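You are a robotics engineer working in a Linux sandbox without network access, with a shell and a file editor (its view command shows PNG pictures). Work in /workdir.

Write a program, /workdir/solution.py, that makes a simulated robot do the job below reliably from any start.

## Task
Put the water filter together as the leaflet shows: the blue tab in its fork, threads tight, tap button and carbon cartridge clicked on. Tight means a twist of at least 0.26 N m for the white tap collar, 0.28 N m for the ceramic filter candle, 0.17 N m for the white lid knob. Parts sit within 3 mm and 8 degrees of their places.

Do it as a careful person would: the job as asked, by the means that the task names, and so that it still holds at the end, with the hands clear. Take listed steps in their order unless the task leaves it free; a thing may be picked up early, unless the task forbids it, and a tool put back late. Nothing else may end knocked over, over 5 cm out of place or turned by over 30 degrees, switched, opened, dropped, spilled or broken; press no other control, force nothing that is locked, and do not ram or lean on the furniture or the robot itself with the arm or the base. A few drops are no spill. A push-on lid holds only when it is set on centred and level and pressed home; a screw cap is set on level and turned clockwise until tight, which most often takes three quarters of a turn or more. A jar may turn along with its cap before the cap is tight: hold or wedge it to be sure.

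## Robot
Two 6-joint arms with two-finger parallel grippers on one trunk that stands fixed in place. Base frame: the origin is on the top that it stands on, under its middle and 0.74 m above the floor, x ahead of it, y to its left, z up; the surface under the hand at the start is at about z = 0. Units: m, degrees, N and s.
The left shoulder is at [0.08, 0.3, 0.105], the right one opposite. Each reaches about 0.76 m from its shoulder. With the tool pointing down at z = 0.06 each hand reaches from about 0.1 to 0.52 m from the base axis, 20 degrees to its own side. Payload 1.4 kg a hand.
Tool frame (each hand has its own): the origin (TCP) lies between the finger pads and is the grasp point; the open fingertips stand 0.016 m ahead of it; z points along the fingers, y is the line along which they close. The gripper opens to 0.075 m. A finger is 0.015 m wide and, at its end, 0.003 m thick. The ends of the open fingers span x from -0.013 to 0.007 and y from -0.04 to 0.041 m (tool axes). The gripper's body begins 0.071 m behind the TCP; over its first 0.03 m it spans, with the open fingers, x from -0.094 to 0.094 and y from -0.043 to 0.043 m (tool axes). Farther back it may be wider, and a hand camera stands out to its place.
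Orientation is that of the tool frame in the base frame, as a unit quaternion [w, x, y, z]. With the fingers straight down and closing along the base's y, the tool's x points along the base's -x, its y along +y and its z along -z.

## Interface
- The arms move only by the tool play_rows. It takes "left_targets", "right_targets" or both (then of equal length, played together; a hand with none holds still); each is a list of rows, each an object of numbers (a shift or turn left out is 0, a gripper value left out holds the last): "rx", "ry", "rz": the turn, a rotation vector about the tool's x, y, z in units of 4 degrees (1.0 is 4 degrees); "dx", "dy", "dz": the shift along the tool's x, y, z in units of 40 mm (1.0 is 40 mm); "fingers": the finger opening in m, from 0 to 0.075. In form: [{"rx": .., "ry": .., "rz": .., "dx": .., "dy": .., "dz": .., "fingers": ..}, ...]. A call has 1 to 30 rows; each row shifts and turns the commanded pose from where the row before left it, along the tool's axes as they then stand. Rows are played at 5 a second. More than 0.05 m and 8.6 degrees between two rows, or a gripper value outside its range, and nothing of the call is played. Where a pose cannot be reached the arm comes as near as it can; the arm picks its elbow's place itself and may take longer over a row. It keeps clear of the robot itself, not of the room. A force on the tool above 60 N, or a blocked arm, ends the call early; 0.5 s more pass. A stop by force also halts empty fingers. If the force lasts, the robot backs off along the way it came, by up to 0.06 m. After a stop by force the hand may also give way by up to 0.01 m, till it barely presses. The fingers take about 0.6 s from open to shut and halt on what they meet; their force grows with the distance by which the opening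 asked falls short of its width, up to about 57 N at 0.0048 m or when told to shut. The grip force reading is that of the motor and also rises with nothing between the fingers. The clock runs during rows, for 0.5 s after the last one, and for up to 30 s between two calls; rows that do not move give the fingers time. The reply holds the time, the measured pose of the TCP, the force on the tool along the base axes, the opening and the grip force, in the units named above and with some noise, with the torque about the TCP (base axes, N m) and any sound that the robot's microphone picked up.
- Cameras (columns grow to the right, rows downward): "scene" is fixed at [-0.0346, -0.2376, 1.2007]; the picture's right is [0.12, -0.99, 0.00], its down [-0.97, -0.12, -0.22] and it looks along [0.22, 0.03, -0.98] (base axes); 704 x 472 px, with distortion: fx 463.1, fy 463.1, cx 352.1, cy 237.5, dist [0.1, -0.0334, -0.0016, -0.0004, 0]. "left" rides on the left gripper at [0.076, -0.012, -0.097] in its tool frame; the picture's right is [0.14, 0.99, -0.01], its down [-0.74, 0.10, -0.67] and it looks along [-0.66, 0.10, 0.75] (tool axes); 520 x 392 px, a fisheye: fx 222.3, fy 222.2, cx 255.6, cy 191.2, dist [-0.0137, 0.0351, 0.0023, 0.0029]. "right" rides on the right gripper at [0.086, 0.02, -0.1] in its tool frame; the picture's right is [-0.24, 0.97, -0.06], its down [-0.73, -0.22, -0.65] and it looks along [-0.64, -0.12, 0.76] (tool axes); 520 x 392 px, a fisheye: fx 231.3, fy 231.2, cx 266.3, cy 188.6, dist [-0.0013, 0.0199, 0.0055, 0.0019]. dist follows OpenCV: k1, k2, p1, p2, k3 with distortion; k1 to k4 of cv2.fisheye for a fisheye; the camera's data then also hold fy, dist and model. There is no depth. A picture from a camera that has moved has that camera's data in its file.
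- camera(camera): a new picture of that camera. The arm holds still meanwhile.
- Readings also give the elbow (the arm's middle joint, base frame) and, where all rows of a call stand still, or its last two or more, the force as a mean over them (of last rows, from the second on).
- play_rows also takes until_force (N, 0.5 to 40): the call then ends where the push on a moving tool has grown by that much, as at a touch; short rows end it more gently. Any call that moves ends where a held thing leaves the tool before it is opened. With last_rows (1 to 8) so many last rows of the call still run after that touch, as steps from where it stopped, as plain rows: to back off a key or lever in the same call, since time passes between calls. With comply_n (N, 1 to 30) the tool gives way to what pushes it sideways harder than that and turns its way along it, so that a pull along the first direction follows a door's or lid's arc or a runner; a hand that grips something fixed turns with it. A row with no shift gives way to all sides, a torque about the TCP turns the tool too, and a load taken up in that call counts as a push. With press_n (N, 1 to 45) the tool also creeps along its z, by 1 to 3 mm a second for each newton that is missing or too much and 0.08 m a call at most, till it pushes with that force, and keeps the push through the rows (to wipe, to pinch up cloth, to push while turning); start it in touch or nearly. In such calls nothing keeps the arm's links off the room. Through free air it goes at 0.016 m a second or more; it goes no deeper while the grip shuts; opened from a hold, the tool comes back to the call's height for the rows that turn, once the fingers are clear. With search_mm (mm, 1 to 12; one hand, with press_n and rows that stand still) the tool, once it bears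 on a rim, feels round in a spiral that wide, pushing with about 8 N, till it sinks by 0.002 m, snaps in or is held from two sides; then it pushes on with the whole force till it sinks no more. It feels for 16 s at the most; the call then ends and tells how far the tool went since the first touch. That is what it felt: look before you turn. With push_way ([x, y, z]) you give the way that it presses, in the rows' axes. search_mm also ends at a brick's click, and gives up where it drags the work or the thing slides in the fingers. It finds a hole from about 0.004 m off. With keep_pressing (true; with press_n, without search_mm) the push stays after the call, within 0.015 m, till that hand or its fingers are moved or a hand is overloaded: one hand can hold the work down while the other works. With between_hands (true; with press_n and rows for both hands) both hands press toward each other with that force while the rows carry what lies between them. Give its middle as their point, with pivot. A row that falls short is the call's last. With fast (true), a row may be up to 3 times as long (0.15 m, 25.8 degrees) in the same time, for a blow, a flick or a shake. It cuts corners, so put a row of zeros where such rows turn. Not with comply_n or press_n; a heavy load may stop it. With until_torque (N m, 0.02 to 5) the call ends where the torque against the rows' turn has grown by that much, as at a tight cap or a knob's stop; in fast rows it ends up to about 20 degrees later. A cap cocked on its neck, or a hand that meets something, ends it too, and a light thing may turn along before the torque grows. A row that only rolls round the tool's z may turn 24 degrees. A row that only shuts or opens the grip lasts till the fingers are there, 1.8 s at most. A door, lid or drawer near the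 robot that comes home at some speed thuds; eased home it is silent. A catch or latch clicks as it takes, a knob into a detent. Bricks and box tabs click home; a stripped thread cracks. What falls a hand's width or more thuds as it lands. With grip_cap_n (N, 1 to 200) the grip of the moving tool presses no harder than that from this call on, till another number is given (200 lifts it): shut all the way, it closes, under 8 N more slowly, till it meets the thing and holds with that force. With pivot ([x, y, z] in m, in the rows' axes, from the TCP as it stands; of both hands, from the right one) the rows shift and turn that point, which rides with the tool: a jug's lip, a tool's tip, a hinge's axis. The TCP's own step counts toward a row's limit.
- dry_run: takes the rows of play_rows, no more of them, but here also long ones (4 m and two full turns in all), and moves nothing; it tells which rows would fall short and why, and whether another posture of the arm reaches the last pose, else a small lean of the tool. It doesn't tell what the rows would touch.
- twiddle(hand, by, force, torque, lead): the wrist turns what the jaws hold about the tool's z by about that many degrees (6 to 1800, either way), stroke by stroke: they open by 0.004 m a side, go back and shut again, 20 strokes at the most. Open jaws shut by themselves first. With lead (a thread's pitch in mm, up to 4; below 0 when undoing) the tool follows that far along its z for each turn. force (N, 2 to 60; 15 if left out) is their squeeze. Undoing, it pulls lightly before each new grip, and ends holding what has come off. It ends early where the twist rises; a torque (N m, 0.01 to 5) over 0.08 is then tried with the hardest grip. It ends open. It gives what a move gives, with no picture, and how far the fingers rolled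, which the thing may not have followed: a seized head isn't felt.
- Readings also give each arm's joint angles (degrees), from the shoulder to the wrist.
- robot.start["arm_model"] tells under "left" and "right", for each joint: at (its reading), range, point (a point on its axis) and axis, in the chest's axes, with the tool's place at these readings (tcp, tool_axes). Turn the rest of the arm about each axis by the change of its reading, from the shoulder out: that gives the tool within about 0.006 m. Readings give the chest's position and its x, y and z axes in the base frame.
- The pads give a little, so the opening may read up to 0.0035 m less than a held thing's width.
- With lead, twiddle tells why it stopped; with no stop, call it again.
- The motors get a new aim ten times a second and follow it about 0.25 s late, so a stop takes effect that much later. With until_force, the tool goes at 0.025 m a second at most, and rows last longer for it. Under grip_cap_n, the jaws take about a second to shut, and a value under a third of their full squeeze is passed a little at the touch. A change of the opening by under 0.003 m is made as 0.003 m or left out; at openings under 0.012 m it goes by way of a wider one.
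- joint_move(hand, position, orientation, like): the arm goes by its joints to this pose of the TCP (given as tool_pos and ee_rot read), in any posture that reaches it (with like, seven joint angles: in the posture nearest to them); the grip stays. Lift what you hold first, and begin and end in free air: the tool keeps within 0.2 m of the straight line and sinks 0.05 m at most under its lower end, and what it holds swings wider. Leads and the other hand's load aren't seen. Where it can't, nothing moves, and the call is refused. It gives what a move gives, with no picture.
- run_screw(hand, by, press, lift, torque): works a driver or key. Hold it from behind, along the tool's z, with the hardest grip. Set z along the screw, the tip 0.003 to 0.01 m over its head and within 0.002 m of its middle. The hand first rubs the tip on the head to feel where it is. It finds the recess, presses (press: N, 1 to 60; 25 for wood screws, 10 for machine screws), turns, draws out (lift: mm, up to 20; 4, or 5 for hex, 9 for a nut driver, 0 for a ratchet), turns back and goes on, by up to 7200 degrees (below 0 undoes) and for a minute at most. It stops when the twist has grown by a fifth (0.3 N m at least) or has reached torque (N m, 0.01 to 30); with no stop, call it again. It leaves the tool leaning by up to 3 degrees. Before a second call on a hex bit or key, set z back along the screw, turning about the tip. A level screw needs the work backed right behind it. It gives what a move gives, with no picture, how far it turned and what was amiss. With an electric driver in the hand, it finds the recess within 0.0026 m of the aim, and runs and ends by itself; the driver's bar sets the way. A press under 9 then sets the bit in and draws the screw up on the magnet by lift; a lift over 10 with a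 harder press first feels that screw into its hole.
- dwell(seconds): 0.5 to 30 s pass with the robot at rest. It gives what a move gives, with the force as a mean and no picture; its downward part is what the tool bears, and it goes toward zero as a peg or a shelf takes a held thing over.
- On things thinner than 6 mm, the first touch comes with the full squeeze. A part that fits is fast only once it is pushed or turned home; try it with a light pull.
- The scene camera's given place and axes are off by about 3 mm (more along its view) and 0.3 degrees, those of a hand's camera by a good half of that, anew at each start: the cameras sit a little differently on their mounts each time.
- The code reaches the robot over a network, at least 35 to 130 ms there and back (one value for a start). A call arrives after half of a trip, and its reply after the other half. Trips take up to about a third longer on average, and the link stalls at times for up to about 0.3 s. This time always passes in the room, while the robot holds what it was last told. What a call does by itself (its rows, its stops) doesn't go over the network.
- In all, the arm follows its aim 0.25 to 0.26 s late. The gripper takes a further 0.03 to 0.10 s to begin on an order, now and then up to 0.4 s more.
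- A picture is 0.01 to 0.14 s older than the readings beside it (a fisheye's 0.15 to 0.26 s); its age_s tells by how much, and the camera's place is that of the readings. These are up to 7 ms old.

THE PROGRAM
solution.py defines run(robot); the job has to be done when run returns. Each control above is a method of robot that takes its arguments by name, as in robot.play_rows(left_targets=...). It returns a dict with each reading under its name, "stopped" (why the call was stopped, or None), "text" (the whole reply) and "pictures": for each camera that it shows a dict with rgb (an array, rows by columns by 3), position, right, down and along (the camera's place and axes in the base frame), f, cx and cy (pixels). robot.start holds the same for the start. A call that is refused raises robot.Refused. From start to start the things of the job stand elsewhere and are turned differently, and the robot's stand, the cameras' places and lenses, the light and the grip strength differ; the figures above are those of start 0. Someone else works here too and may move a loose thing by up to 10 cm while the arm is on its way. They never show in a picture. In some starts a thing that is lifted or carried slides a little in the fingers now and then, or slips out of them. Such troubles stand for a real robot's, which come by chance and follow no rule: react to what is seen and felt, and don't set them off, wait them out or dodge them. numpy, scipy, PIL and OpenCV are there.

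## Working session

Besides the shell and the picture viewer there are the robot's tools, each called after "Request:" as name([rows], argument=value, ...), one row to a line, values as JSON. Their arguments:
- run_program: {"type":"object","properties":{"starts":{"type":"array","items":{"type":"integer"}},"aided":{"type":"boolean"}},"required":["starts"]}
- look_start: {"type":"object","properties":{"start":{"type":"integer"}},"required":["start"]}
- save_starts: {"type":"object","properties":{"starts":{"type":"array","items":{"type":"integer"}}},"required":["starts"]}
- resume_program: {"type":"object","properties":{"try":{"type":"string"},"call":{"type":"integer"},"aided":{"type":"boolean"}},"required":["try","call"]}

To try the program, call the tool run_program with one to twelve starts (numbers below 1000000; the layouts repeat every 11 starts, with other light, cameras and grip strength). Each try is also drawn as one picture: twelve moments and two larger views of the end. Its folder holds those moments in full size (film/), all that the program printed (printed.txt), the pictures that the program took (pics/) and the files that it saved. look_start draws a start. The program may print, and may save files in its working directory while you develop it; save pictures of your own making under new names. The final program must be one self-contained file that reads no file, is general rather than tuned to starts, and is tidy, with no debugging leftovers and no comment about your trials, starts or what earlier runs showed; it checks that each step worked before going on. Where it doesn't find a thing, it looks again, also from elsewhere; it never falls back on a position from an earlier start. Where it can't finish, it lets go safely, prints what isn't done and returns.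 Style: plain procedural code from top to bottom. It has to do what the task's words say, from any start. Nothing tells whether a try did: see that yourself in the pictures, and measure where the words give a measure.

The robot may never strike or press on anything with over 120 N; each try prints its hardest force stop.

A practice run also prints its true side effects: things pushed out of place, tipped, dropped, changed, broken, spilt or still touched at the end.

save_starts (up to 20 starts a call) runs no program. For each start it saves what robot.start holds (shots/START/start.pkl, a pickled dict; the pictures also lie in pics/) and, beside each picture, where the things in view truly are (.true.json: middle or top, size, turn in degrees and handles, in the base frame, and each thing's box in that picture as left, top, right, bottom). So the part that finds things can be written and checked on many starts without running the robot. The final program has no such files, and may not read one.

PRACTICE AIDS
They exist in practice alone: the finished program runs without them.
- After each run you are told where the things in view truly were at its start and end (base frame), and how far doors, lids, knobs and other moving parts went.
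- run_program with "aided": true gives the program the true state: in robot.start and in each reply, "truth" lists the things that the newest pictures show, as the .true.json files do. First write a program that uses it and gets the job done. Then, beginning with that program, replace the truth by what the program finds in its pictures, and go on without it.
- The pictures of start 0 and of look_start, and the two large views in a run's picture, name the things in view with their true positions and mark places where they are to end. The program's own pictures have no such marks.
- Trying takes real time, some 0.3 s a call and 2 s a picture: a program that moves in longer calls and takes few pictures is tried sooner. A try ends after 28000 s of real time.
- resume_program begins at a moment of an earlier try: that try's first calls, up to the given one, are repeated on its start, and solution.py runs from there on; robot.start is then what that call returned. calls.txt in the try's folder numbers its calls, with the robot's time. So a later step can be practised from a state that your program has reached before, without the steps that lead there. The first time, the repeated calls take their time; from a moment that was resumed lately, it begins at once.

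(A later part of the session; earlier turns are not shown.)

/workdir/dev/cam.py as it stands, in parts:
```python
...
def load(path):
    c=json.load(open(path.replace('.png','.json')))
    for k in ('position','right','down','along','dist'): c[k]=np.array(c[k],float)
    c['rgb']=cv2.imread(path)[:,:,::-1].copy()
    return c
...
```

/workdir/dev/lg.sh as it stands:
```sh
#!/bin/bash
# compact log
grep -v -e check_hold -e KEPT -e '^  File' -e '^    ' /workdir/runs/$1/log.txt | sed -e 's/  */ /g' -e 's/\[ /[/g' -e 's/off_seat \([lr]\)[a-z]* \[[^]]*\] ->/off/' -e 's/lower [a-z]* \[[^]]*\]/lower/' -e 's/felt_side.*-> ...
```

Request:
run_program(starts=[3,5,6,7], aided=true)

```text
start 3: the program ran to its end; ended at 1390 s after 750 calls; force stops 0; side effects: filter candle2 is still touched; picture: runs/042_start3/film.png
truly, at the start (base frame, m): filter base middle [0.414, -0.049, 0.06], turned -75.0 degrees; red tap seal middle [0.135, -0.32, 0.001], turned -10.0 degrees; tap spindle middle [0.463, -0.379, 0.028], turned 150.0 degrees; mineral stone cartridge middle [0.149, 0.201, 0.018], turned -159.0 degrees; candle deck middle [0.583, 0.403, 0.02], turned -77.0 degrees; black rubber washer middle [0.337, 0.147, 0.001], turned 64.0 degrees; blue mesh sleeve middle [0.384, 0.47, 0.032], turned 106.0 degrees; blue mesh sleeve middle [0.331, 0.42, 0.032], turned 93.0 degrees; black rubber washer middle [0.308, -0.311, 0.001], turned 119.0 degrees; blue mesh sleeve middle [0.092, -0.127, 0.032], turned -43.0 degrees; clear upper tank middle [0.473, 0.207, 0.054], turned -116.0 degrees; blue filter lid middle [0.447, -0.239, 0.021], turned 84.0 degrees; white tap collar middle [0.253, 0.299, 0.008], turned -9.0 degrees; blue tap button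 middle [0.156, 0.35, 0.007], turned -50.0 degrees; black carbon cartridge middle [0.391, 0.362, 0.013], turned -98.0 degrees; ceramic filter candle middle [0.332, -0.173, 0.017], turned -96.0 degrees
truly, at the end (base frame, m): filter base middle [0.412, -0.053, 0.06], turned -79.0 degrees; red tap seal middle [0.135, -0.32, 0.001], turned -10.0 degrees; candle deck middle [0.437, -0.053, 0.128], turned -80.0 degrees; black rubber washer middle [0.475, -0.056, 0.128], turned 68.0 degrees; blue mesh sleeve middle [0.384, 0.47, 0.032], turned 106.0 degrees; black rubber washer middle [0.427, 0.0, 0.128], turned 77.0 degrees; blue mesh sleeve middle [0.331, 0.42, 0.032], turned 93.0 degrees; black rubber washer middle [0.323, -0.043, 0.001], turned -13.0 degrees; blue mesh sleeve middle [0.092, -0.127, 0.032], turned -43.0 degrees; clear upper tank middle [0.473, 0.207, 0.054], turned -116.0 degrees; blue filter lid middle [0.447, -0.239, 0.021], turned 84.0 degrees; white tap collar middle [0.318, -0.064, 0.082], turned 143.0 degrees; blue tap button middle [0.318, -0.065, 0.107], turned 71.0 degrees; black carbon cartridge middle [0.391, 0.362, 0.013], turned -98.0 degrees; ceramic filter candle middle [0.476, -0.056, 0.175], turned -33.0 degrees; ceramic filter candle middle [0.211, -0.224, 0.017], turned -113.0 degrees

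start 5: the program ran to its end; ended at 2539 s after 1202 calls; force stops 0; side effects: none; picture: runs/042_start5/film.png
truly, at the start (base frame, m): filter base middle [0.354, 0.237, 0.049], turned -97.0 degrees; red tap seal middle [0.479, -0.211, -0.006], turned -123.0 degrees; tap spindle middle [0.309, -0.053, 0.019], turned 138.0 degrees; mineral stone cartridge middle [0.149, 0.233, 0.01], turned -113.0 degrees; candle deck middle [0.622, 0.634, 0.012], turned -89.0 degrees; black rubber washer middle [0.265, 0.102, -0.006], turned -126.0 degrees; blue mesh sleeve middle [0.175, 0.336, 0.023], turned 33.0 degrees; black rubber washer middle [0.06, 0.1, -0.006], turned -149.0 degrees; blue mesh sleeve middle [0.338, -0.107, 0.023], turned -107.0 degrees; black rubber washer middle [0.163, 0.151, -0.006], turned 130.0 degrees; blue mesh sleeve middle [0.267, 0.481, 0.023], turned 176.0 degrees; clear upper tank middle [0.559, 0.359, 0.043], turned -90.0 degrees; blue filter lid middle [0.469, -0.062, 0.013], turned 23.0 degrees; white tap collar middle [0.106, 0.527, 0.001], turned -155.0 degrees; blue tap button middle [0.269, 0.558, 0.0], turned -17.0 degrees; black carbon cartridge middle [0.402, 0.625, 0.005], turned -156.0 degrees
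truly, at the end (base frame, m): filter base middle [0.329, 0.247, 0.049], turned -101.0 degrees; red tap seal middle [0.478, -0.211, -0.006], turned -124.0 degrees; tap spindle middle [0.245, 0.27, 0.067], turned 171.0 degrees; candle deck middle [0.35, 0.239, 0.112], turned -102.0 degrees; blue mesh sleeve middle [0.315, 0.238, 0.14], turned 10.0 degrees; black rubber washer middle [0.06, 0.1, -0.006], turned -149.0 degrees; blue mesh sleeve middle [0.362, 0.288, 0.14], turned -79.0 degrees; clear upper tank middle [0.354, 0.25, 0.155], turned -91.0 degrees; blue filter lid middle [0.354, 0.25, 0.221], turned 43.0 degrees; white tap collar middle [0.139, 0.004, 0.001], turned 25.0 degrees; ceramic filter candle middle [0.315, 0.237, 0.155], turned -29.0 degrees; white lid knob middle [0.354, 0.25, 0.244], turned 67.0 degrees; red switch module middle [0.353, -0.446, 0.011], turned -85.0 degrees; white switch module middle [0.306, -0.401, 0.011], turned -134.0 degrees; white switch module middle [0.255, -0.378, 0.011], turned -77.0 degrees; spindle block middle [0.327, 0.419, 0.001], turned -121.0 degrees

start 6: the program ran to its end; ended at 1839 s after 964 calls; force stops 0; side effects: none; picture: runs/042_start6/film.png
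truly, at the start (base frame, m): filter base middle [0.341, -0.016, 0.061], turned -78.0 degrees; red tap seal middle [0.172, -0.004, 0.001], turned -61.0 degrees; tap spindle middle [0.271, 0.136, 0.028], turned -157.0 degrees; mineral stone cartridge middle [0.338, 0.214, 0.018], turned -98.0 degrees; candle deck middle [0.508, 0.499, 0.021], turned -87.0 degrees; black rubber washer middle [0.202, 0.152, 0.001], turned -155.0 degrees; blue mesh sleeve middle [0.308, 0.333, 0.032], turned -130.0 degrees; black rubber washer middle [0.263, -0.179, 0.001], turned 176.0 degrees; blue mesh sleeve middle [0.369, -0.424, 0.032], turned 19.0 degrees; black rubber washer middle [0.207, -0.149, 0.001], turned -65.0 degrees; blue mesh sleeve middle [0.205, -0.398, 0.032], turned 137.0 degrees; clear upper tank middle [0.486, 0.231, 0.055], turned 175.0 degrees; blue filter lid middle [0.454, -0.236, 0.022], turned -30.0 degrees; white tap collar middle [0.354, 0.283, 0.009], turned -110.0 degrees; blue tap button middle [0.152, 0.076, 0.008], turned -144.0 degrees; black carbon cartridge middle [0.146, 0.404, 0.013], turned -171.0 degrees
truly, at the end (base frame, m): filter base middle [0.339, -0.015, 0.061], turned -78.0 degrees; candle deck middle [0.365, -0.014, 0.13], turned -79.0 degrees; blue mesh sleeve middle [0.356, 0.04, 0.161], turned 179.0 degrees; blue mesh sleeve middle [0.405, -0.017, 0.161], turned 78.0 degrees; blue mesh sleeve middle [0.33, -0.03, 0.161], turned -125.0 degrees; clear upper tank middle [0.364, -0.002, 0.177], turned 149.0 degrees; blue filter lid middle [0.364, -0.002, 0.249], turned 1.0 degrees; white tap collar middle [0.244, -0.027, 0.085], turned -115.0 degrees; blue tap button middle [0.245, -0.027, 0.109], turned -173.0 degrees;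 ceramic filter candle middle [0.33, -0.031, 0.178], turned 170.0 degrees; ceramic filter candle middle [0.404, -0.017, 0.178], turned 128.0 degrees; ceramic filter candle middle [0.355, 0.04, 0.178], turned 4.0 degrees; white lid knob middle [0.142, 0.293, 0.013], turned -165.0 degrees; white switch module middle [0.209, -0.581, 0.017], turned -76.0 degrees; white switch module middle [0.22, -0.455, 0.017], turned -86.0 degrees; white switch module middle [0.3, -0.595, 0.017], turned -96.0 degrees

start 7: the program ran to its end; ended at 1700 s after 851 calls; force stops 0; side effects: filter candle2 is still touched; picture: runs/042_start7/film.png
truly, at the start (base frame, m): filter base middle [0.366, 0.205, 0.061], turned -110.0 degrees; red tap seal middle [0.138, 0.043, 0.0], turned -23.0 degrees; tap spindle middle [0.492, 0.26, 0.028], turned 59.0 degrees; mineral stone cartridge middle [0.135, 0.426, 0.017], turned -68.0 degrees; candle deck middle [0.456, -0.036, 0.02], turned -99.0 degrees; black rubber washer middle [0.228, 0.446, 0.0], turned 98.0 degrees; blue mesh sleeve middle [0.394, 0.592, 0.032], turned 59.0 degrees; black rubber washer middle [0.457, -0.215, 0.0], turned 81.0 degrees; blue mesh sleeve middle [0.267, -0.164, 0.032], turned -127.0 degrees; black rubber washer middle [0.336, 0.021, 0.0], turned -161.0 degrees; blue mesh sleeve middle [0.189, -0.253, 0.032], turned -16.0 degrees; clear upper tank middle [0.491, 0.39, 0.055], turned -95.0 degrees; blue filter lid middle [0.689, 0.572, 0.021], turned -67.0 degrees; white tap collar middle [0.308, 0.3, 0.008], turned -58.0 degrees; blue tap button middle [0.167, 0.339, 0.007], turned 124.0 degrees; black carbon cartridge middle [0.259, 0.62, 0.012], turned -8.0 degrees
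truly, at the end (base frame, m): filter base middle [0.274, 0.252, 0.061], turned -140.0 degrees; red tap seal middle [0.144, 0.044, 0.0], turned -24.0 degrees; tap spindle middle [0.218, 0.33, 0.081], turned 17.0 degrees; mineral stone cartridge middle [0.295, 0.238, 0.062], turned -99.0 degrees; candle deck middle [0.038, -0.537, 0.111], turned 15.0 degrees; black rubber washer middle [0.03, -0.508, 0.135], turned -129.0 degrees; blue mesh sleeve middle [0.394, 0.592, 0.032], turned 59.0 degrees; black rubber washer middle [0.064, -0.563, 0.094], turned -59.0 degrees; blue mesh sleeve middle [0.267, -0.164, 0.032], turned -127.0 degrees; black rubber washer middle [-0.012, -0.551, 0.089], turned 14.0 degrees; blue mesh sleeve middle [0.189, -0.253, 0.032], turned -16.0 degrees; clear upper tank middle [0.491, 0.39, 0.055], turned -95.0 degrees; blue filter lid middle [0.689, 0.572, 0.021], turned -67.0 degrees; white tap collar middle [0.143, -0.018, 0.008], turned 103.0 degrees; blue tap button middle [0.167, 0.339, 0.007], turned 124.0 degrees; black carbon cartridge middle [0.295, 0.238, 0.088], turned -88.0 degrees
Trouble('the right arm was stopped on its way')
```

```bash
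cd /workdir; cat > dev/tr.sh <<'E'
#!/bin/bash
# troubles only
for r in "$@"; do echo "## $r"; grep -E '^[a-z]+: |FAILED|END|^real|Error|left the tool' /workdir/runs/$r/log.txt | sed -e 's/  */ /g' | cut -c1-130; done
E
chmod +x dev/tr.sh; cat > dev/st.sh <<'E'
#!/bin/bash
# compact log of one step: run step width
/workdir/dev/lg.sh $1 ${3:-150} | awk -v s="=== STEP $2 " 'index($0,"=== STEP"){p=index($0,s)} p'
E
chmod +x dev/st.sh; dev/tr.sh 042_start{3,5,6,7}; for s in 3 5 7; do dev/st.sh 042_start$s 0 130| head -14; done
```

```text
## 042_start3
seal: the seal does not show in the fingers
seal: the seal does not show in the fingers
[83|157] >> heard: thud | stopped in row 1 (right hand): the held thing left the tool; the commanded pose is now the measured one 
seal: the seal slipped out of the fingers
[83|158] FAILED seal Trouble('the seal could not be fitted')
mineral: no mineral is to be seen
carbon: no hand can bring the carbon to its place
carbon: no hand can bring the carbon to its place
carbon: no hand can bring the carbon to its place
[318|577] FAILED carbon Trouble('the carbon could not be fitted')
washer: no washer is to be seen
washer: no washer is to be seen
washer: no washer is to be seen
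washer: no washer is to be seen
[448|836] FAILED washer Trouble('the washer could not be fitted')
candle: the candle does not go into its place
candle: the candle does not go into its place
candle: the candle does not go into its place
[749|1386] FAILED candle Trouble('the candle could not be fitted')
[749|1386] END failed ['seal', 'carbon', 'washer', 'candle']
real 2528 cpu 204 {'play_rows': [246, 468, 628], 'camera': [193, 153, 0], 'play_rows+press': [67, 356, 133], 'play_rows+load': [15
## 042_start5
seal: the seal does not show in the fingers
seal: the seal is not where it was seen
seal: the seal does not show in the fingers
[71|180] FAILED seal Trouble('the seal could not be fitted')
collar: the collar does not go into its place
collar: the collar does not go into its place
collar: the collar does not go into its place
[376|819] FAILED collar Trouble('the collar could not be fitted')
mineral: no mineral is to be seen
washer: the washer does not go into its place
washer: the fingers missed the washer
washer: the fingers missed the washer
washer: the fingers missed the washer
washer: no hand can bring the washer to its place
[686|1473] FAILED washer Trouble('the washer could not be fitted')
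candle: the fingers missed the candle
[1201|2535] END failed ['seal', 'collar', 'washer']
real 4577 cpu 351 {'play_rows': [357, 897, 1023], 'camera': [293, 264, 0], 'play_rows+press': [119, 1094, 288], 'play_rows+load': 
## 042_start6
spindle: the spindle does not go into its place
[373|670] >> stopped in row 3 (left hand): the held thing left the tool; the commanded pose is now the measured one | stopped in r
mineral: the mineral slipped out of the fingers
carbon: no carbon is to be seen
candle: no free way for the right arm
candle: the candle is not where it was seen
knob: no knob is to be seen
knob: no hand can bring the knob to its place
knob: no hand can bring the knob to its place
[958|1825] FAILED knob Trouble('the knob could not be fitted')
[962|1833] END failed ['knob']
real 3551 cpu 228 {'play_rows': [341, 839, 879], 'camera': [228, 201, 0], 'play_rows+press': [113, 1050, 244], 'play_rows+load': [
## 042_start7
seal: the seal does not show in the fingers
seal: the seal is not where it was seen
seal: the seal does not show in the fingers
[59|152] FAILED seal Trouble('the seal could not be fitted')
spindle: the spindle is not where it was seen
collar: the collar does not go into its place
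collar: the collar does not go into its place
collar: the collar does not go into its place
[390|830] FAILED collar Trouble('the collar could not be fitted')
candle: the right arm does not reach there
candle: the candle does not go into its place
candle: the filter's base is not where it was seen
[843|1683] FAILED candle Trouble('the candle could not be fitted')
real 3108 cpu 235 {'play_rows': [179, 379, 478], 'camera': [226, 224, 0], 'play_rows+press': [43, 323, 96], 'play_rows+load': [226
[10|37] === STEP 0 ('seal', 0)
[10|37] next_carry seal [325.3 -62.7 67.5] -> (seal[142. -316. 0.] plan(right w0 t-36 -20>-80 sFalse m20) [240. -320. 0.])
[14|50] >> right hand out of reach, approached as far as the arm can: row 1 (row 1: the arm would meet the robot's body; short by 
[16|50] >> right hand out of reach, approached as far as the arm can: row 1 (row 1: the arm would meet the robot's body; short by 
[18|51] >> right hand out of reach, approached as far as the arm can: row 1 (row 1: the arm would meet the robot's body; short by 
[20|52] >> right hand out of reach, approached as far as the arm can: row 1 (row 1: the arm would meet the robot's body; short by 
[20|53] go_above seal[134. -318. -0.] plan(right w0 t-36 -20>-80 sFalse m20) -> True
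[21|53] >> right hand out of reach, approached as far as the arm can: row 1 (row 1: the arm would meet the robot's body; short by 
[22|54] >> right hand out of reach, approached as far as the arm can: row 2 (row 2: the arm would meet the robot's body; short by 
[22|55] lower 3 -> 35.5 F[0.2 -0.1 0.3] T[-0.03, 0.0, 0.0] o44.1 z45.8
[23|55] >> right hand out of reach, approached as far as the arm can: row 2 (row 2: the arm would meet the robot's body; short by 
[24|57] grip right seal 0 0 -> None F[1.1 0.2 0. ] T[0.03, -0.01, -0.01] o24.1 z53.4
[28|65] lower -> -2.0 F[0.3 -1.7 3.5] T[-0.09, 0.11, 0.13] o24.1 z17.1
[32|69] set_down right [240. -320. 0.] -80.0 -> None
[5|10] === STEP 0 ('seal', 0)
[5|10] next_carry seal [275.4 255.4 62.1] -> (seal[484. -208. 0.] plan(right w0 t40 10>170 sFalse m23) None)
[16|53] calibrate right -> None base est [381.1 238.8 -0.8] -97.7 size 0.873 true [354. 237. 49.] tilt 0 yaw -97.0 [-0.008, 0.106]
[20|58] go_above seal[482. -213. -5.] plan(right w0 t40 10>170 sFalse m23) -> True
[23|65] lower 3 -> 6.1 F[-3.3 -0.1 5.4] T[-0.2, 0.0, -0.1] o42.0 z11.0
[24|66] grip right seal 0 0 -> None F[-1.7 -0.6 5. ] T[-0.01, 0.04, 0.03] o22.0 z11.4
seal: the seal does not show in the fingers
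[35|88] survey (seal) -> None missing ['washer', 'mineral']
[39|109] lower -> 7.1 F[-0.7 -2.8 4.5] T[-0.02, -0.01, -0.01] o22.0 z12.4
[42|112] set_down right [140. 0. -5.6] 70.0 -> None
[42|112] next_carry seal [275.4 255.7 57.5] -> (seal[140. 0. -6.] plan(left w0 t20 -80>90 sFalse m29) None)
[51|129] calibrate left -> None base est [379.5 241.3 -6.1] -97.7 size 0.882 true [354. 237. 49.] tilt 0 yaw -97.0 [-0.008, 0.106]
seal: the seal is not where it was seen
[60|149] survey (seal) -> None missing ['washer', 'mineral']
[5|10] === STEP 0 ('seal', 0)
[5|10] next_carry seal [279.1 239.4 69. ] -> (seal[138. 39. 0.] plan(left w0 t20 -70>100 sFalse m29) None)
[16|50] calibrate left -> None base est [392.9 202.7 0.4] -110.7 size 0.967 true [366. 205. 61.] tilt 0 yaw -110.0 [-0.002, 0.124]
[18|54] go_above seal[136. 40. 0.] plan(left w0 t20 -70>100 sFalse m29) -> True
[21|60] lower 3 -> 6.0 F[-0.4 2.6 5. ] T[-0.05, 0.12, -0.03] o44.8 z17.5
[22|62] grip left seal 0 0 -> None F[-0.2 1.3 3.1] T[0.0, 0.05, -0.04] o25.1 z17.3
seal: the seal does not show in the fingers
[32|79] survey (seal) -> None missing []
[36|100] lower -> 6.0 F[0.3 0. 5.6] T[-0.01, 0.09, -0.01] o25.1 z18.1
[39|103] set_down left [140. -40. 0.1] -80.0 -> None
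[39|103] next_carry seal [278.6 239.7 69.4] -> (seal[140. -40. 0.] plan(left w0 t20 -80>90 sFalse m29) None)
seal: the seal is not where it was seen
[49|122] survey (seal) -> None missing []
[49|122] next_carry seal [278.6 239.6 69.4] -> (seal[142. 39. 0.] plan(left w0 t20 -70>90 sFalse m29) None)
```

```bash
cd /workdir && dev/st.sh 042_start7 2 110| head -48; dev/st.sh 042_start6 2 110| head -24
```

```text
[110|263] === STEP 2 ('collar', 0)
[110|263] next_carry collar [279.2 244.1 75.6] -> (collar[306. 295. 0.] plan(left w0 t-8 110>-60 sFalse m22) [
[114|274] go_above collar[309. 299. -0.] plan(left w0 t-8 110>-60 sFalse m22) -> True
[119|281] grip left collar 40 0 -> None F[0.1 -0.1 0.2] T[-0.02, -0.04, 0.01] o29.3 z21.4
[124|295] lower -> 5.5 F[1.2 -2. 5.2] T[0.01, 0.0, 0.0] o29.3 z22.3
[127|298] set_down left [220. 60. 0.1] -60.0 -> None
[127|298] next_carry collar [279.2 244.1 75.6] -> (collar[220. 60. 0.] plan(left w0 t36 -50>160 s120.0 m26) No
[129|300] go_above collar[221. 58. 0.] plan(left w0 t36 -50>160 s120.0 m26) -> True
[131|304] grip left collar 40 0 -> None F[-0.5 0.1 1.1] T[-0.01, 0.01, 0.0] o29.6 z21.5
[134|310] off [-0. -0.8 49.7 -0.8 0.5 -0.1]
[136|313] off [0.3 0.9 43.6 0. -0.4 0.1]
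[138|315] off [-0.9 -0.4 40.3 0. 0.4 0.2]
[140|318] off [-0.1 -0.5 40.3 0.1 -0.4 -0.2]
[142|325] lower -> 10.7 F[-1.3 -0.2 5.4] T[-0.08, 0.1, -0.01] o29.6 z107.6
[142|325] side [-0.4 -0.1]
[143|325] off [0.3 0.8 11.4 0.2 -0.7 -0.1]
[146|332] lower -> 7.0 F[-3.6 0.6 5.5] T[-0.3, -0.29, -0.01] o29.6 z103.8
[146|332] side [-0.1 -1. ]
[147|332] off [-2.2 0.2 7.3 0.1 -0.1 0.8]
[149|338] lower -> 20.1 F[-1.7 -0.9 5.4] T[-0.06, -0.01, -0.01] o29.6 z116.8
[149|338] side [0.5 -0.9]
[150|338] off [1.4 -5.3 20.5 0.4 -0.2 1.7]
[153|347] lower -> 17.9 F[-1. -1. 5.8] T[-0.02, 0.06, 0.06] o29.6 z114.7
[153|347] side [-0.2 -0.2]
[154|347] off [0.1 -1. 18.6 0.8 -0.3 1.8]
[157|356] lower -> 17.7 F[-1.8 -1.5 5. ] T[0.0, -0.03, -0.01] o29.6 z114.5
[157|356] side [0.5 -0.1]
[158|356] off [0.3 0.1 18.2 0.4 -0.1 1.7]
[161|365] lower -> 20.0 F[-1.7 -0.9 5.1] T[0.02, -0.01, 0.03] o29.6 z116.7
[161|365] side [0.2 -0.1]
[162|365] off [3.1 0.2 20.4 0.3 -0. 1.9]
[165|374] lower -> 18.3 F[-1.8 -1.4 4.7] T[0.04, 0.02, 0.02] o29.6 z115.1
[165|374] side [0.3 -0. ]
[166|374] off [0.7 1. 19. -0.1 -0.3 1.7]
[169|383] lower -> 17.9 F[-1.1 -1. 5. ] T[0.06, 0.04, 0.04] o29.6 z114.6
[169|383] side [0.1 0.2]
[170|383] off [0.5 -0.3 18.6 0.6 -0. 2. ]
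[173|390] lower -> 7.2 F[-0.4 -1.1 5.6] T[-0.07, 0.17, 0.03] o29.6 z103.9
[173|390] side [-0.6 0.1]
[174|390] off [-0.9 0.5 7.2 -0. -0.2 2. ]
[176|396] lower -> 19.6 F[-1.3 -0.2 5.9] T[0.04, 0.05, -0.03] o29.6 z116.4
[176|396] side [1. -0.2]
[177|396] off [0.4 -5. 20.5 0.5 -0.3 7.1]
[180|404] lower -> 7.3 F[-0.7 -0.2 5. ] T[-0.03, 0.06, 0.03] o29.6 z104.1
[180|404] side [-0.4 0. ]
[181|404] off [-2.3 -0.4 7.3 -0.1 -0.1 7.7]
[183|410] lower -> 19.7 F[-1.1 -0.2 6. ] T[-0.01, 0.06, -0.02] o29.6 z116.5
[183|410] side [0.5 0.1]
[233|416] === STEP 2 ('collar', 0)
[233|416] next_carry collar [243.3 -21. 74.5] -> (collar[356. 294. -1.] plan(left w0 t40 70>90 s80.0 m22) None
[237|424] go_above collar[355. 290. -1.] plan(left w0 t40 70>90 s80.0 m22) -> True
[241|429] grip left collar 40 0 -> None F[-0.1 -0.1 0.3] T[0.0, 0.01, 0.0] o29.5 z19.0
[244|435] off [-1.6 -2.8 50.1 -0.4 0. 0.5]
[246|438] off [-0.7 1.1 43. 0.1 0.2 -0.1]
[248|441] off [0.5 0.7 39.9 0.1 -0.3 0.1]
[250|445] off [-0.3 -0.3 40. -0.3 0.1 0. ]
[252|453] lower -> 10.0 F[-1.1 0.8 5.8] T[0.02, 0.09, 0.0] o29.5 z103.7
[252|453] side [-0.3 -0.1]
[253|453] off [1.2 -1.4 10.7 -0.5 -0.5 -0.2]
[256|461] lower -> 10.2 F[-0.6 -1.9 5. ] T[0.01, 0.05, -0.01] o29.5 z104.0
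[256|461] side [-0.3 -0. ]
[257|461] off [-0.1 1.2 10.2 -0.3 -0.1 -0.3]
[260|469] lower -> 9.2 F[-1.9 0.2 5.3] T[0.0, 0.06, 0.03] o29.5 z103.0
[260|469] side [-0.1 -0. ]
[261|469] off [0.7 0.6 9.5 -0.4 -0. -0.2]
[264|476] lower -> 5.1 F[-0.8 -0.8 6. ] T[-0.15, 0.02, -0.01] o29.5 z98.9
[264|476] IN by readings [-1.5 0.4 5.3 -0. -0.2 -0. ]
[265|477] bear 7 0 moved [-0.9 -0. -1.1] [-0.2 0.5 -0.3] F[0.4 2.8 6.4] T[-0.2, -0.15, 0.01] o29.5 z97.9 
[266|480] bear 7 -80.0 moved [-0.4 -0.1 0.8] [0. 0. -79.8] F[-0.2 -1.7 2.5] T[0.01, -0.07, 0.05] o29.5 z98.6 
[268|483] best_hand fn [0. 4. 8. 12. 16. 20. 24. 28. 32. 36. 40.] (0 20) 44.7 True -> (left 28.0 100.0 100.0)
[270|487] part 0.55 [0.1 -0.5 4.6 0.2 -0.2] base [360.9 2.8 -1.2] -79.5 [([508.0, 499.0, 21.0], -87.0), ([244.
[272|491] bear 7 0 moved [-0.8 0.1 -1.4] [-0.2 0.1 0.1] F[-0.7 3.8 7.3] T[-0.1, -0.03, -0.01] o29.5 z96.2 
```

```bash
cd /workdir && cat > dev/pk.py <<'E'
import re,sys
kinds=sys.argv[1].split(',')
for r in sys.argv[2:]:
    kind=None;cur=[];pend=None;pl='';pre=None
    def flush(end):
        global cur,pend
        if pend is not None: cur.append(f'{pend:.1f}')
        if cur and kind in kinds: print(r[:3]+r[9:],kind[:4],pl,' '.join(cur),end)
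        cur=[];pend=None
    L=open(f'/workdir/runs/{r}/log.txt').read().split('\n')
    for i,l in enumerate(L):
        if '=== STEP' in l: flush('?');kind=l.split("'")[1]
        elif 'go_above' in l: pl=re.sub(r'.*plan\((\w)\w* w\S+ (t\S+) .*',r'\1\2',l)
        elif '] lower' in l and ('felt_side' in L[i+1] or 'IN by' in L[i+1]): pend=float(l.split('->')[1].split()[0])
        elif 'off_seat' in l and pend is not None:
            o=[float(x) for x in l.split('->')[1].strip(' []').split()];cur.append(f'{pend:.1f}({o[0]:.1f},{o[1]:.1f})');pend=None
        elif 'IN by' in l:
            o=[float(x) for x in l.split('readings')[1].strip(' []').split()];cur.append(f'{pend:.1f}({o[0]:.1f},{o[1]:.1f})');pend=None;flush('IN')
        elif 'does not go' in l: flush('FAIL')
E
python3 dev/pk.py collar,candle,knob 042_start{3,5,6,7}
```

```text
0423 coll lt40 15.8(0.8,-0.6) 5.3(-1.6,0.3) IN
0423 cand rt62 5.7(2.7,1.4) IN
0423 cand lt74 12.2(7.9,-3.1) 14.3(3.5,-3.3) 15.5(3.5,-1.7) 14.7(0.7,0.4) 14.3(0.7,-1.6) 15.3(3.3,-1.4) 14.3(3.2,0.6) 14.6(1.1,-2.0) 14.9(-6.4,3.0) 14.1(5.8,-2.0) 14.9(1.4,-1.6) 14.2(-8.1,3.9) 14.5(6.6,-1.7) 15.1(0.7,-1.9) 15.5(-6.6,2.9) 13.6(7.7,-2.5) FAIL
0423 cand lt78 14.2(6.8,-3.2) 15.0(3.4,-3.0) 15.0(0.6,-1.4) 15.4(2.0,-1.2) 15.2(2.8,-0.1) 14.6(2.9,-3.1) 15.1(1.3,-0.3) 14.9(3.1,2.0) 15.5(0.3,-2.5) 15.1(2.1,-0.1) 13.8(-5.1,3.9) 15.4(-0.1,-2.0) 15.2(3.8,-0.9) 15.2(3.3,0.2) 13.9(-2.7,4.6) 13.4(-2.4,4.0) FAIL
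0423 cand lt66 12.3(10.4,-1.0) 14.7(-0.2,-2.1) 14.4(3.7,0.5) 14.9(1.2,-0.9) 14.4(3.3,0.0) 14.7(1.9,-0.7) 14.5(2.8,1.4) 14.7(-0.1,0.5) 13.4(6.3,-2.5) 14.6(1.9,3.5) 14.8(-1.5,-0.7) 14.5(1.2,0.3) 15.1(2.3,-3.1) 14.5(5.5,-4.5) 14.6(0.6,-7.5) 14.7(2.2,-5.5) FAIL
0425 coll lt24 10.4(0.5,-0.1) 7.1(-2.3,-0.8) 18.9(4.7,-1.8) 6.9(-1.7,-0.5) 19.0(4.4,-2.2) 16.8(-0.3,0.2) 17.4(0.1,-1.3) 17.5(0.4,-0.1) 16.7(-0.8,0.5) 18.4(4.9,-0.7) 18.2(1.2,0.3) 16.7(-1.0,-1.1) 18.3(2.8,1.3) 17.5(0.6,-1.3) 18.9(4.5,-1.2) 7.0(-1.3,-0.3) FAIL
0425 coll lt24 20.2(0.7,0.0) 12.0(-3.1,-1.1) 12.0(-2.9,-0.1) 20.5(1.6,-1.1) 20.2(1.0,0.6) 19.1(-2.0,-0.2) 20.2(1.5,-1.3) 20.1(1.1,0.9) 18.9(-1.1,-1.5) 20.6(1.8,1.1) 20.0(1.3,1.1) 18.3(-2.9,0.4) 19.7(0.8,3.3) 20.2(1.9,-1.3) 32.8(5.0,-2.0) 20.0(2.0,0.9) FAIL
0425 coll lt24 6.9(-2.1,0.1) 19.2(3.9,-3.1) 19.2(1.8,-1.1) 7.3(-2.2,-0.7) 18.9(2.6,-0.9) 19.0(0.8,0.9) 19.6(3.0,-2.3) 18.2(-0.0,-0.9) 19.2(1.7,1.7) 7.2(-3.0,0.1) 19.2(4.0,-2.2) 18.1(0.6,-0.2) 17.5(-0.3,1.1) 17.8(-0.5,-2.0) 18.7(4.5,-0.9) 18.1(-0.1,1.3) FAIL
0425 cand lt62 7.3(2.4,0.4) IN
0425 cand rt70 5.7(1.6,1.4) IN
0425 cand lt70 8.5(0.3,0.4) 7.3(-0.0,0.6) IN
0425 knob lt44 2.2(1.1,0.7) IN
0426 coll lt40 10.0(1.2,-1.4) 10.2(-0.1,1.2) 9.2(0.7,0.6) 5.1(-1.5,0.4) IN
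0426 cand lt62 6.3(1.4,-0.1) IN
0426 cand lt82 5.8(1.8,0.3) IN
0426 cand rt66 6.6(3.5,1.1) IN
0427 coll lt36 10.7(0.3,0.8) 7.0(-2.2,0.2) 20.1(1.4,-5.3) 17.9(0.1,-1.0) 17.7(0.3,0.1) 20.0(3.1,0.2) 18.3(0.7,1.0) 17.9(0.5,-0.3) 7.2(-0.9,0.5) 19.6(0.4,-5.0) 7.3(-2.3,-0.4) 19.7(1.4,-3.8) 7.0(-1.7,-0.2) 19.8(3.8,-4.3) 7.0(-2.0,-0.6) 15.0(3.7,1.8) FAIL
0427 coll lt20 7.2(-1.2,0.2) 19.6(4.7,-1.3) 18.5(0.9,0.2) 7.6(-1.5,-0.3) 19.7(4.8,-1.4) 18.5(0.7,-0.6) 7.2(-1.4,0.5) 19.7(5.0,0.8) 18.5(0.9,0.9) 7.4(-1.7,-0.3) 19.9(4.8,1.1) 20.0(1.0,3.8) 17.6(-0.3,-0.1) 7.6(-0.8,0.7) 7.4(-0.9,0.6) 19.9(4.8,0.5) FAIL
0427 coll lt20 7.3(-1.2,0.5) 19.6(4.7,-0.5) 18.9(0.5,0.0) 17.4(-0.8,-0.3) 18.1(-0.0,0.1) 18.0(-0.7,1.2) 17.8(-0.4,0.0) 18.5(-0.2,-1.0) 7.3(-2.0,-0.2) 19.9(4.8,-0.3) 20.1(4.8,0.3) 19.1(1.3,0.5) 20.2(3.5,-1.4) 7.2(-1.4,0.2) 20.1(4.4,1.5) 20.1(0.7,3.2) FAIL
0427 cand lt66 6.5(1.6,-0.3) IN
0427 cand rt74 9.0(0.3,0.7) 8.7(0.8,0.6) 8.8(0.8,0.2) 10.1(0.5,-0.2) 9.4(-0.0,-0.2) 9.5(0.0,0.3) 9.5(-0.2,1.4) 9.3(0.1,0.4) 8.8(0.6,-0.7) 10.1(0.7,-0.2) 9.7(1.6,-0.2) 9.4(1.2,-1.1) 9.5(1.0,-0.7) 10.1(0.2,0.8) 9.6(0.1,0.9) 10.5(-0.8,1.9) FAIL
0427 cand rt74 16.9(0.4,0.8) 17.8(1.1,0.2) 17.4(2.0,-0.8) 15.3(-5.8,0.9) 15.5(-2.4,0.2) 16.2(-6.4,1.5) 14.7(3.8,3.4) 15.5(-6.5,1.4) 15.8(-1.8,1.0) 15.6(-7.6,1.8) 15.9(-4.8,1.1) 15.2(-2.5,2.1) 15.8(-4.9,1.6) 16.0(-1.4,1.6) 15.9(-0.9,2.0) 14.7 ?
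```

```bash
cd /workdir && python3 dev/pk.py spindle,button,mineral,carbon,deck,washer,sleeve,tank,lid 042_start{3,5,6,7} | sort -k2,2 -s
```

```text
0423 butt rt20 2.2(-2.3,0.3) IN
0426 butt rt20 1.0(-0.1,0.1) IN
0425 carb lt12 8.2(-0.2,0.1) IN
0426 carb lt12 7.0(1.2,0.6) IN
0427 carb lt8 4.5(2.6,-0.9) IN
0423 deck lt32 4.2(2.5,2.8) 0.1(0.0,-0.0) IN
0425 deck lt52 2.5(-1.7,0.8) -0.4(-0.6,1.5) IN
0426 deck lt28 0.1(-0.3,0.3) IN
0427 deck lt28 3.1(-0.6,0.3) -0.3(1.0,-0.5) IN
0425 lid lt40 -0.5(1.8,-0.6) IN
0426 lid rt40 0.0(1.0,0.7) IN
0423 mine rt24 -0.8(-0.0,0.2) IN
0425 mine lt-4 -0.1(-0.7,-0.1) IN
0426 mine lt20 0.4(-0.3,0.3) IN
0427 mine lt8 -0.0(-0.5,-0.5) IN
0425 slee lt44 1.4(2.0,-0.6) IN
0425 slee lt40 0.8(2.2,0.1) IN
0425 slee rt60 -0.6(4.8,0.4) IN
0426 slee rt40 0.6(0.9,0.1) IN
0426 slee lt44 0.6(3.0,0.4) IN
0426 slee rt44 0.3(0.9,0.3) IN
0423 spin rt20 35.1(4.0,0.3) 34.8(1.1,-0.6) 1.7(-3.6,0.6) IN
0425 spin lt20 0.5(-0.8,-0.2) IN
0426 spin lt20 8.9(-0.9,0.6) 9.2(-1.7,0.9) 8.8(-1.1,0.1) 9.0(-1.3,0.5) 9.0(-1.1,0.4) 9.1(-1.0,0.5) 9.1(-1.4,0.5) 9.0(-1.1,0.4) 9.6(-1.8,0.4) 9.5(-1.6,0.2) 9.6(-1.3,-0.1) 10.1(0.3,-0.9) 9.4(1.7,-0.8) 10.0(2.2,-1.3) 9.6(2.1,-0.6) 8.6(2.7,-1.1) FAIL
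0426 spin lt20 7.5(3.2,-0.7) 7.3(3.5,-1.0) 7.0(3.4,-0.9) 6.8(3.9,-0.7) 10.5(4.0,-0.7) 6.2(0.2,0.4) 6.4(-0.3,-0.0) 5.4(0.1,0.4) 5.5(0.2,0.3) 5.8(-0.0,0.8) 6.0(-0.5,0.6) 1.4(-0.0,0.4) IN
0427 spin lt12 1.2(-0.5,0.4) IN
0425 tank lt56 -0.2(0.5,0.5) IN
0426 tank lt56 -0.4(0.4,-0.6) IN
0423 wash rt28 -0.6(-0.3,-0.2) IN
0423 wash rt28 -0.2(0.0,0.3) IN
0425 wash lt24 12.1(3.6,0.5) 8.5(2.2,-0.4) 4.1(-2.3,0.7) 8.0(-0.2,-0.1) 8.4(0.5,0.2) 7.9(0.2,-0.8) 7.4(0.1,0.1) 8.4(-1.2,1.3) 7.8(-0.7,-1.3) 7.3(0.3,-0.1) 8.3(-0.2,-2.1) 8.3(-0.4,2.2) 7.5(-2.3,-1.5) 8.6(0.3,0.2) 9.2(1.9,-1.5) 9.1(-0.3,1.0) FAIL
0425 wash lt24 0.5(-1.2,-0.1) IN
0425 wash lt24 0.9(-0.4,0.1) IN
0426 wash rt24 -0.5(0.3,0.0) IN
0426 wash lt24 0.2(0.3,0.0) IN
0426 wash rt24 -1.0(0.3,0.1) IN
0427 wash lt24 0.1(0.3,0.9) IN
0427 wash lt24 -0.1(0.4,0.1) IN
0427 wash rt44 -1.3(2.9,-0.2) IN
```

```bash
cd /workdir && cat > dev/fv.py <<'E'
# contact sheet of fit overlays by call range: run c0 c1 [run c0 c1 ...]
import sys,pickle,cv2,numpy as np
from types import SimpleNamespace
ims=[];a=sys.argv[1:]
for r,c0,c1 in zip(a[::3],a[1::3],a[2::3]):
    F=pickle.load(open(f'/workdir/runs/{r}/fits.pkl','rb'))
    for i,f in enumerate(F):
        if int(c0)<=f['call']<=int(c1):
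            W=cv2.imread(f'/workdir/runs/{r}/fits{i//20:02d}.jpg');k=i%20;ims.append(W[k//5*300:k//5*300+300,k%5*300:k%5*300+300])
ims=ims[:25];n=min(len(ims),5)
W=np.zeros((300*((len(ims)+4)//5),300*n,3),np.uint8)
for i,im in enumerate(ims): W[i//5*300:i//5*300+300,i%5*300:i%5*300+300]=im
cv2.imwrite('/tmp/v.jpg',W)
E
dev/st.sh 042_start3 11 130 | head -16; dev/st.sh 042_start6 1 100 | sed -n 5,14p;  dev/st.sh 042_start5 7 100 | head -18; ls -la runs/042_start3/fits.pkl
```

```text
[517|983] === STEP 11 ('candle', 1)
[517|983] next_carry candle [426.6 4.3 131.2] -> (candle[222. 86. 18.] plan(left w0 t74 12>80 s90.0 m28) None)
[520|994] go_above candle[225. 84. 18.] plan(left w0 t74 12>80 s90.0 m28) -> True
[522|998] grip left candle 40 0 -> None F[0.1 0.2 -0. ] T[0.03, 0.0, -0.02] o35.3 z24.4
[525|1004] off [7.5 3.7 28.9 1.7 -10.4 -0.6]
[527|1007] off [-0.6 0.1 18.7 -1.2 0.6 0.3]
[529|1009] off [1.6 -0.8 17.1 0.1 -1.8 0. ]
[531|1012] off [-0.1 0.3 15.9 0.1 1.1 0.2]
[534|1019] lower -> 12.2 F[0.9 -1.3 4.6] T[-0.01, 0.01, -0.01] o35.3 z199.5
[534|1019] side [-0.1 -0.2]
[535|1019] off [7.9 -3.1 14.3 -1.4 -2.6 0.7]
[537|1024] lower -> 14.3 F[0.5 -1.2 4.1] T[0.04, -0.02, -0.02] o35.3 z201.5
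[537|1024] side [0.4 -0.1]
[538|1024] off [3.5 -3.3 16.2 -0.9 -0.7 0.4]
[540|1029] lower -> 15.5 F[1. -1.4 4. ] T[0.02, 0.02, -0.04] o35.3 z201.8
[540|1029] side [-0.4 -0.1]
[80|154] grip left spindle 25 0 -> None F[0.1 -0.1 0.4] T[0.02, 0.02, 0.0] o8.1 z57.1
[83|158] off [-2.8 -0.6 45.4 -0. 1.1 0.3]
[85|160] off [-0.9 1.2 44.2 0.2 -0.1 -0.1]
[87|162] off [2.7 -2. 45.8 -0.1 -1. -0.2]
[89|165] off [-2.5 1.6 35.9 0.2 2.4 0.3]
[92|174] lower -> 8.9 F[0.5 -0.7 4.8] T[0.07, 0.08, -0.03] o8.1 z117.6
[92|174] side [-0.7 -0.7]
[93|174] off [-0.9 0.6 9.3 0.1 -1.3 -0.2]
[96|181] lower -> 9.2 F[-0.4 0.2 5.9] T[0.04, 0.06, 0.04] o8.1 z117.9
[96|181] side [0.1 -0.2]
[483|1018] === STEP 7 ('washer', 0)
[483|1018] next_carry washer [362. 287.1 110.6] -> (washer[272. 103. -6.] plan(left w0 t24 -40>100 s
[487|1034] go_above washer[268. 102. -7.] plan(left w0 t24 -40>100 sFalse m20) -> True
[490|1040] lower 3 -> 6.6 F[-0.3 1.1 5.2] T[-0.1, 0.07, 0.02] o45.7 z10.8
[492|1044] grip left washer 14 0 -> None F[-1. 0.7 8.1] T[0.11, 0.05, -0.02] o25.5 z10.8
[495|1049] off [-0.4 -1.3 33.1 -0. 0.6 -0.1]
[497|1052] off [4.3 0.5 22.7 -0.4 -2.3 0.2]
[499|1054] off [0.3 -0.9 22.7 -0.4 0. 0.3]
[501|1056] off [0.5 -0.2 23.7 0.1 -0.3 -0.1]
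[503|1063] lower -> 12.1 F[-1.2 -0.3 6. ] T[0.02, 0.05, 0.04] o24.3 z143.0
[503|1063] side [0. 0.1]
[504|1063] off [3.6 0.5 11.6 0.6 -17.9 -0.3]
[507|1070] lower -> 8.5 F[0.3 -0.6 5.6] T[-0.01, 0.01, -0.02] o24.3 z142.7
[507|1070] side [-0.1 -0.1]
[508|1070] off [2.2 -0.4 11.6 0.7 -20.3 -0.4]
[512|1078] lower -> 4.1 F[-0.8 -0.1 5.3] T[0.0, 0.02, -0.01] o24.0 z137.7
[512|1078] side [0. -0.1]
[513|1078] off [-2.3 0.7 9.5 0.7 -33.1 -0.5]
-rw-r--r-- 1 agent agent 35070160 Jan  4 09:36 runs/042_start3/fits.pkl
```

```bash
cd /workdir && python3 dev/fv.py 042_start3 531 545 042_start6 83 93 042_start5 501 513
```

```text
(no output)
```

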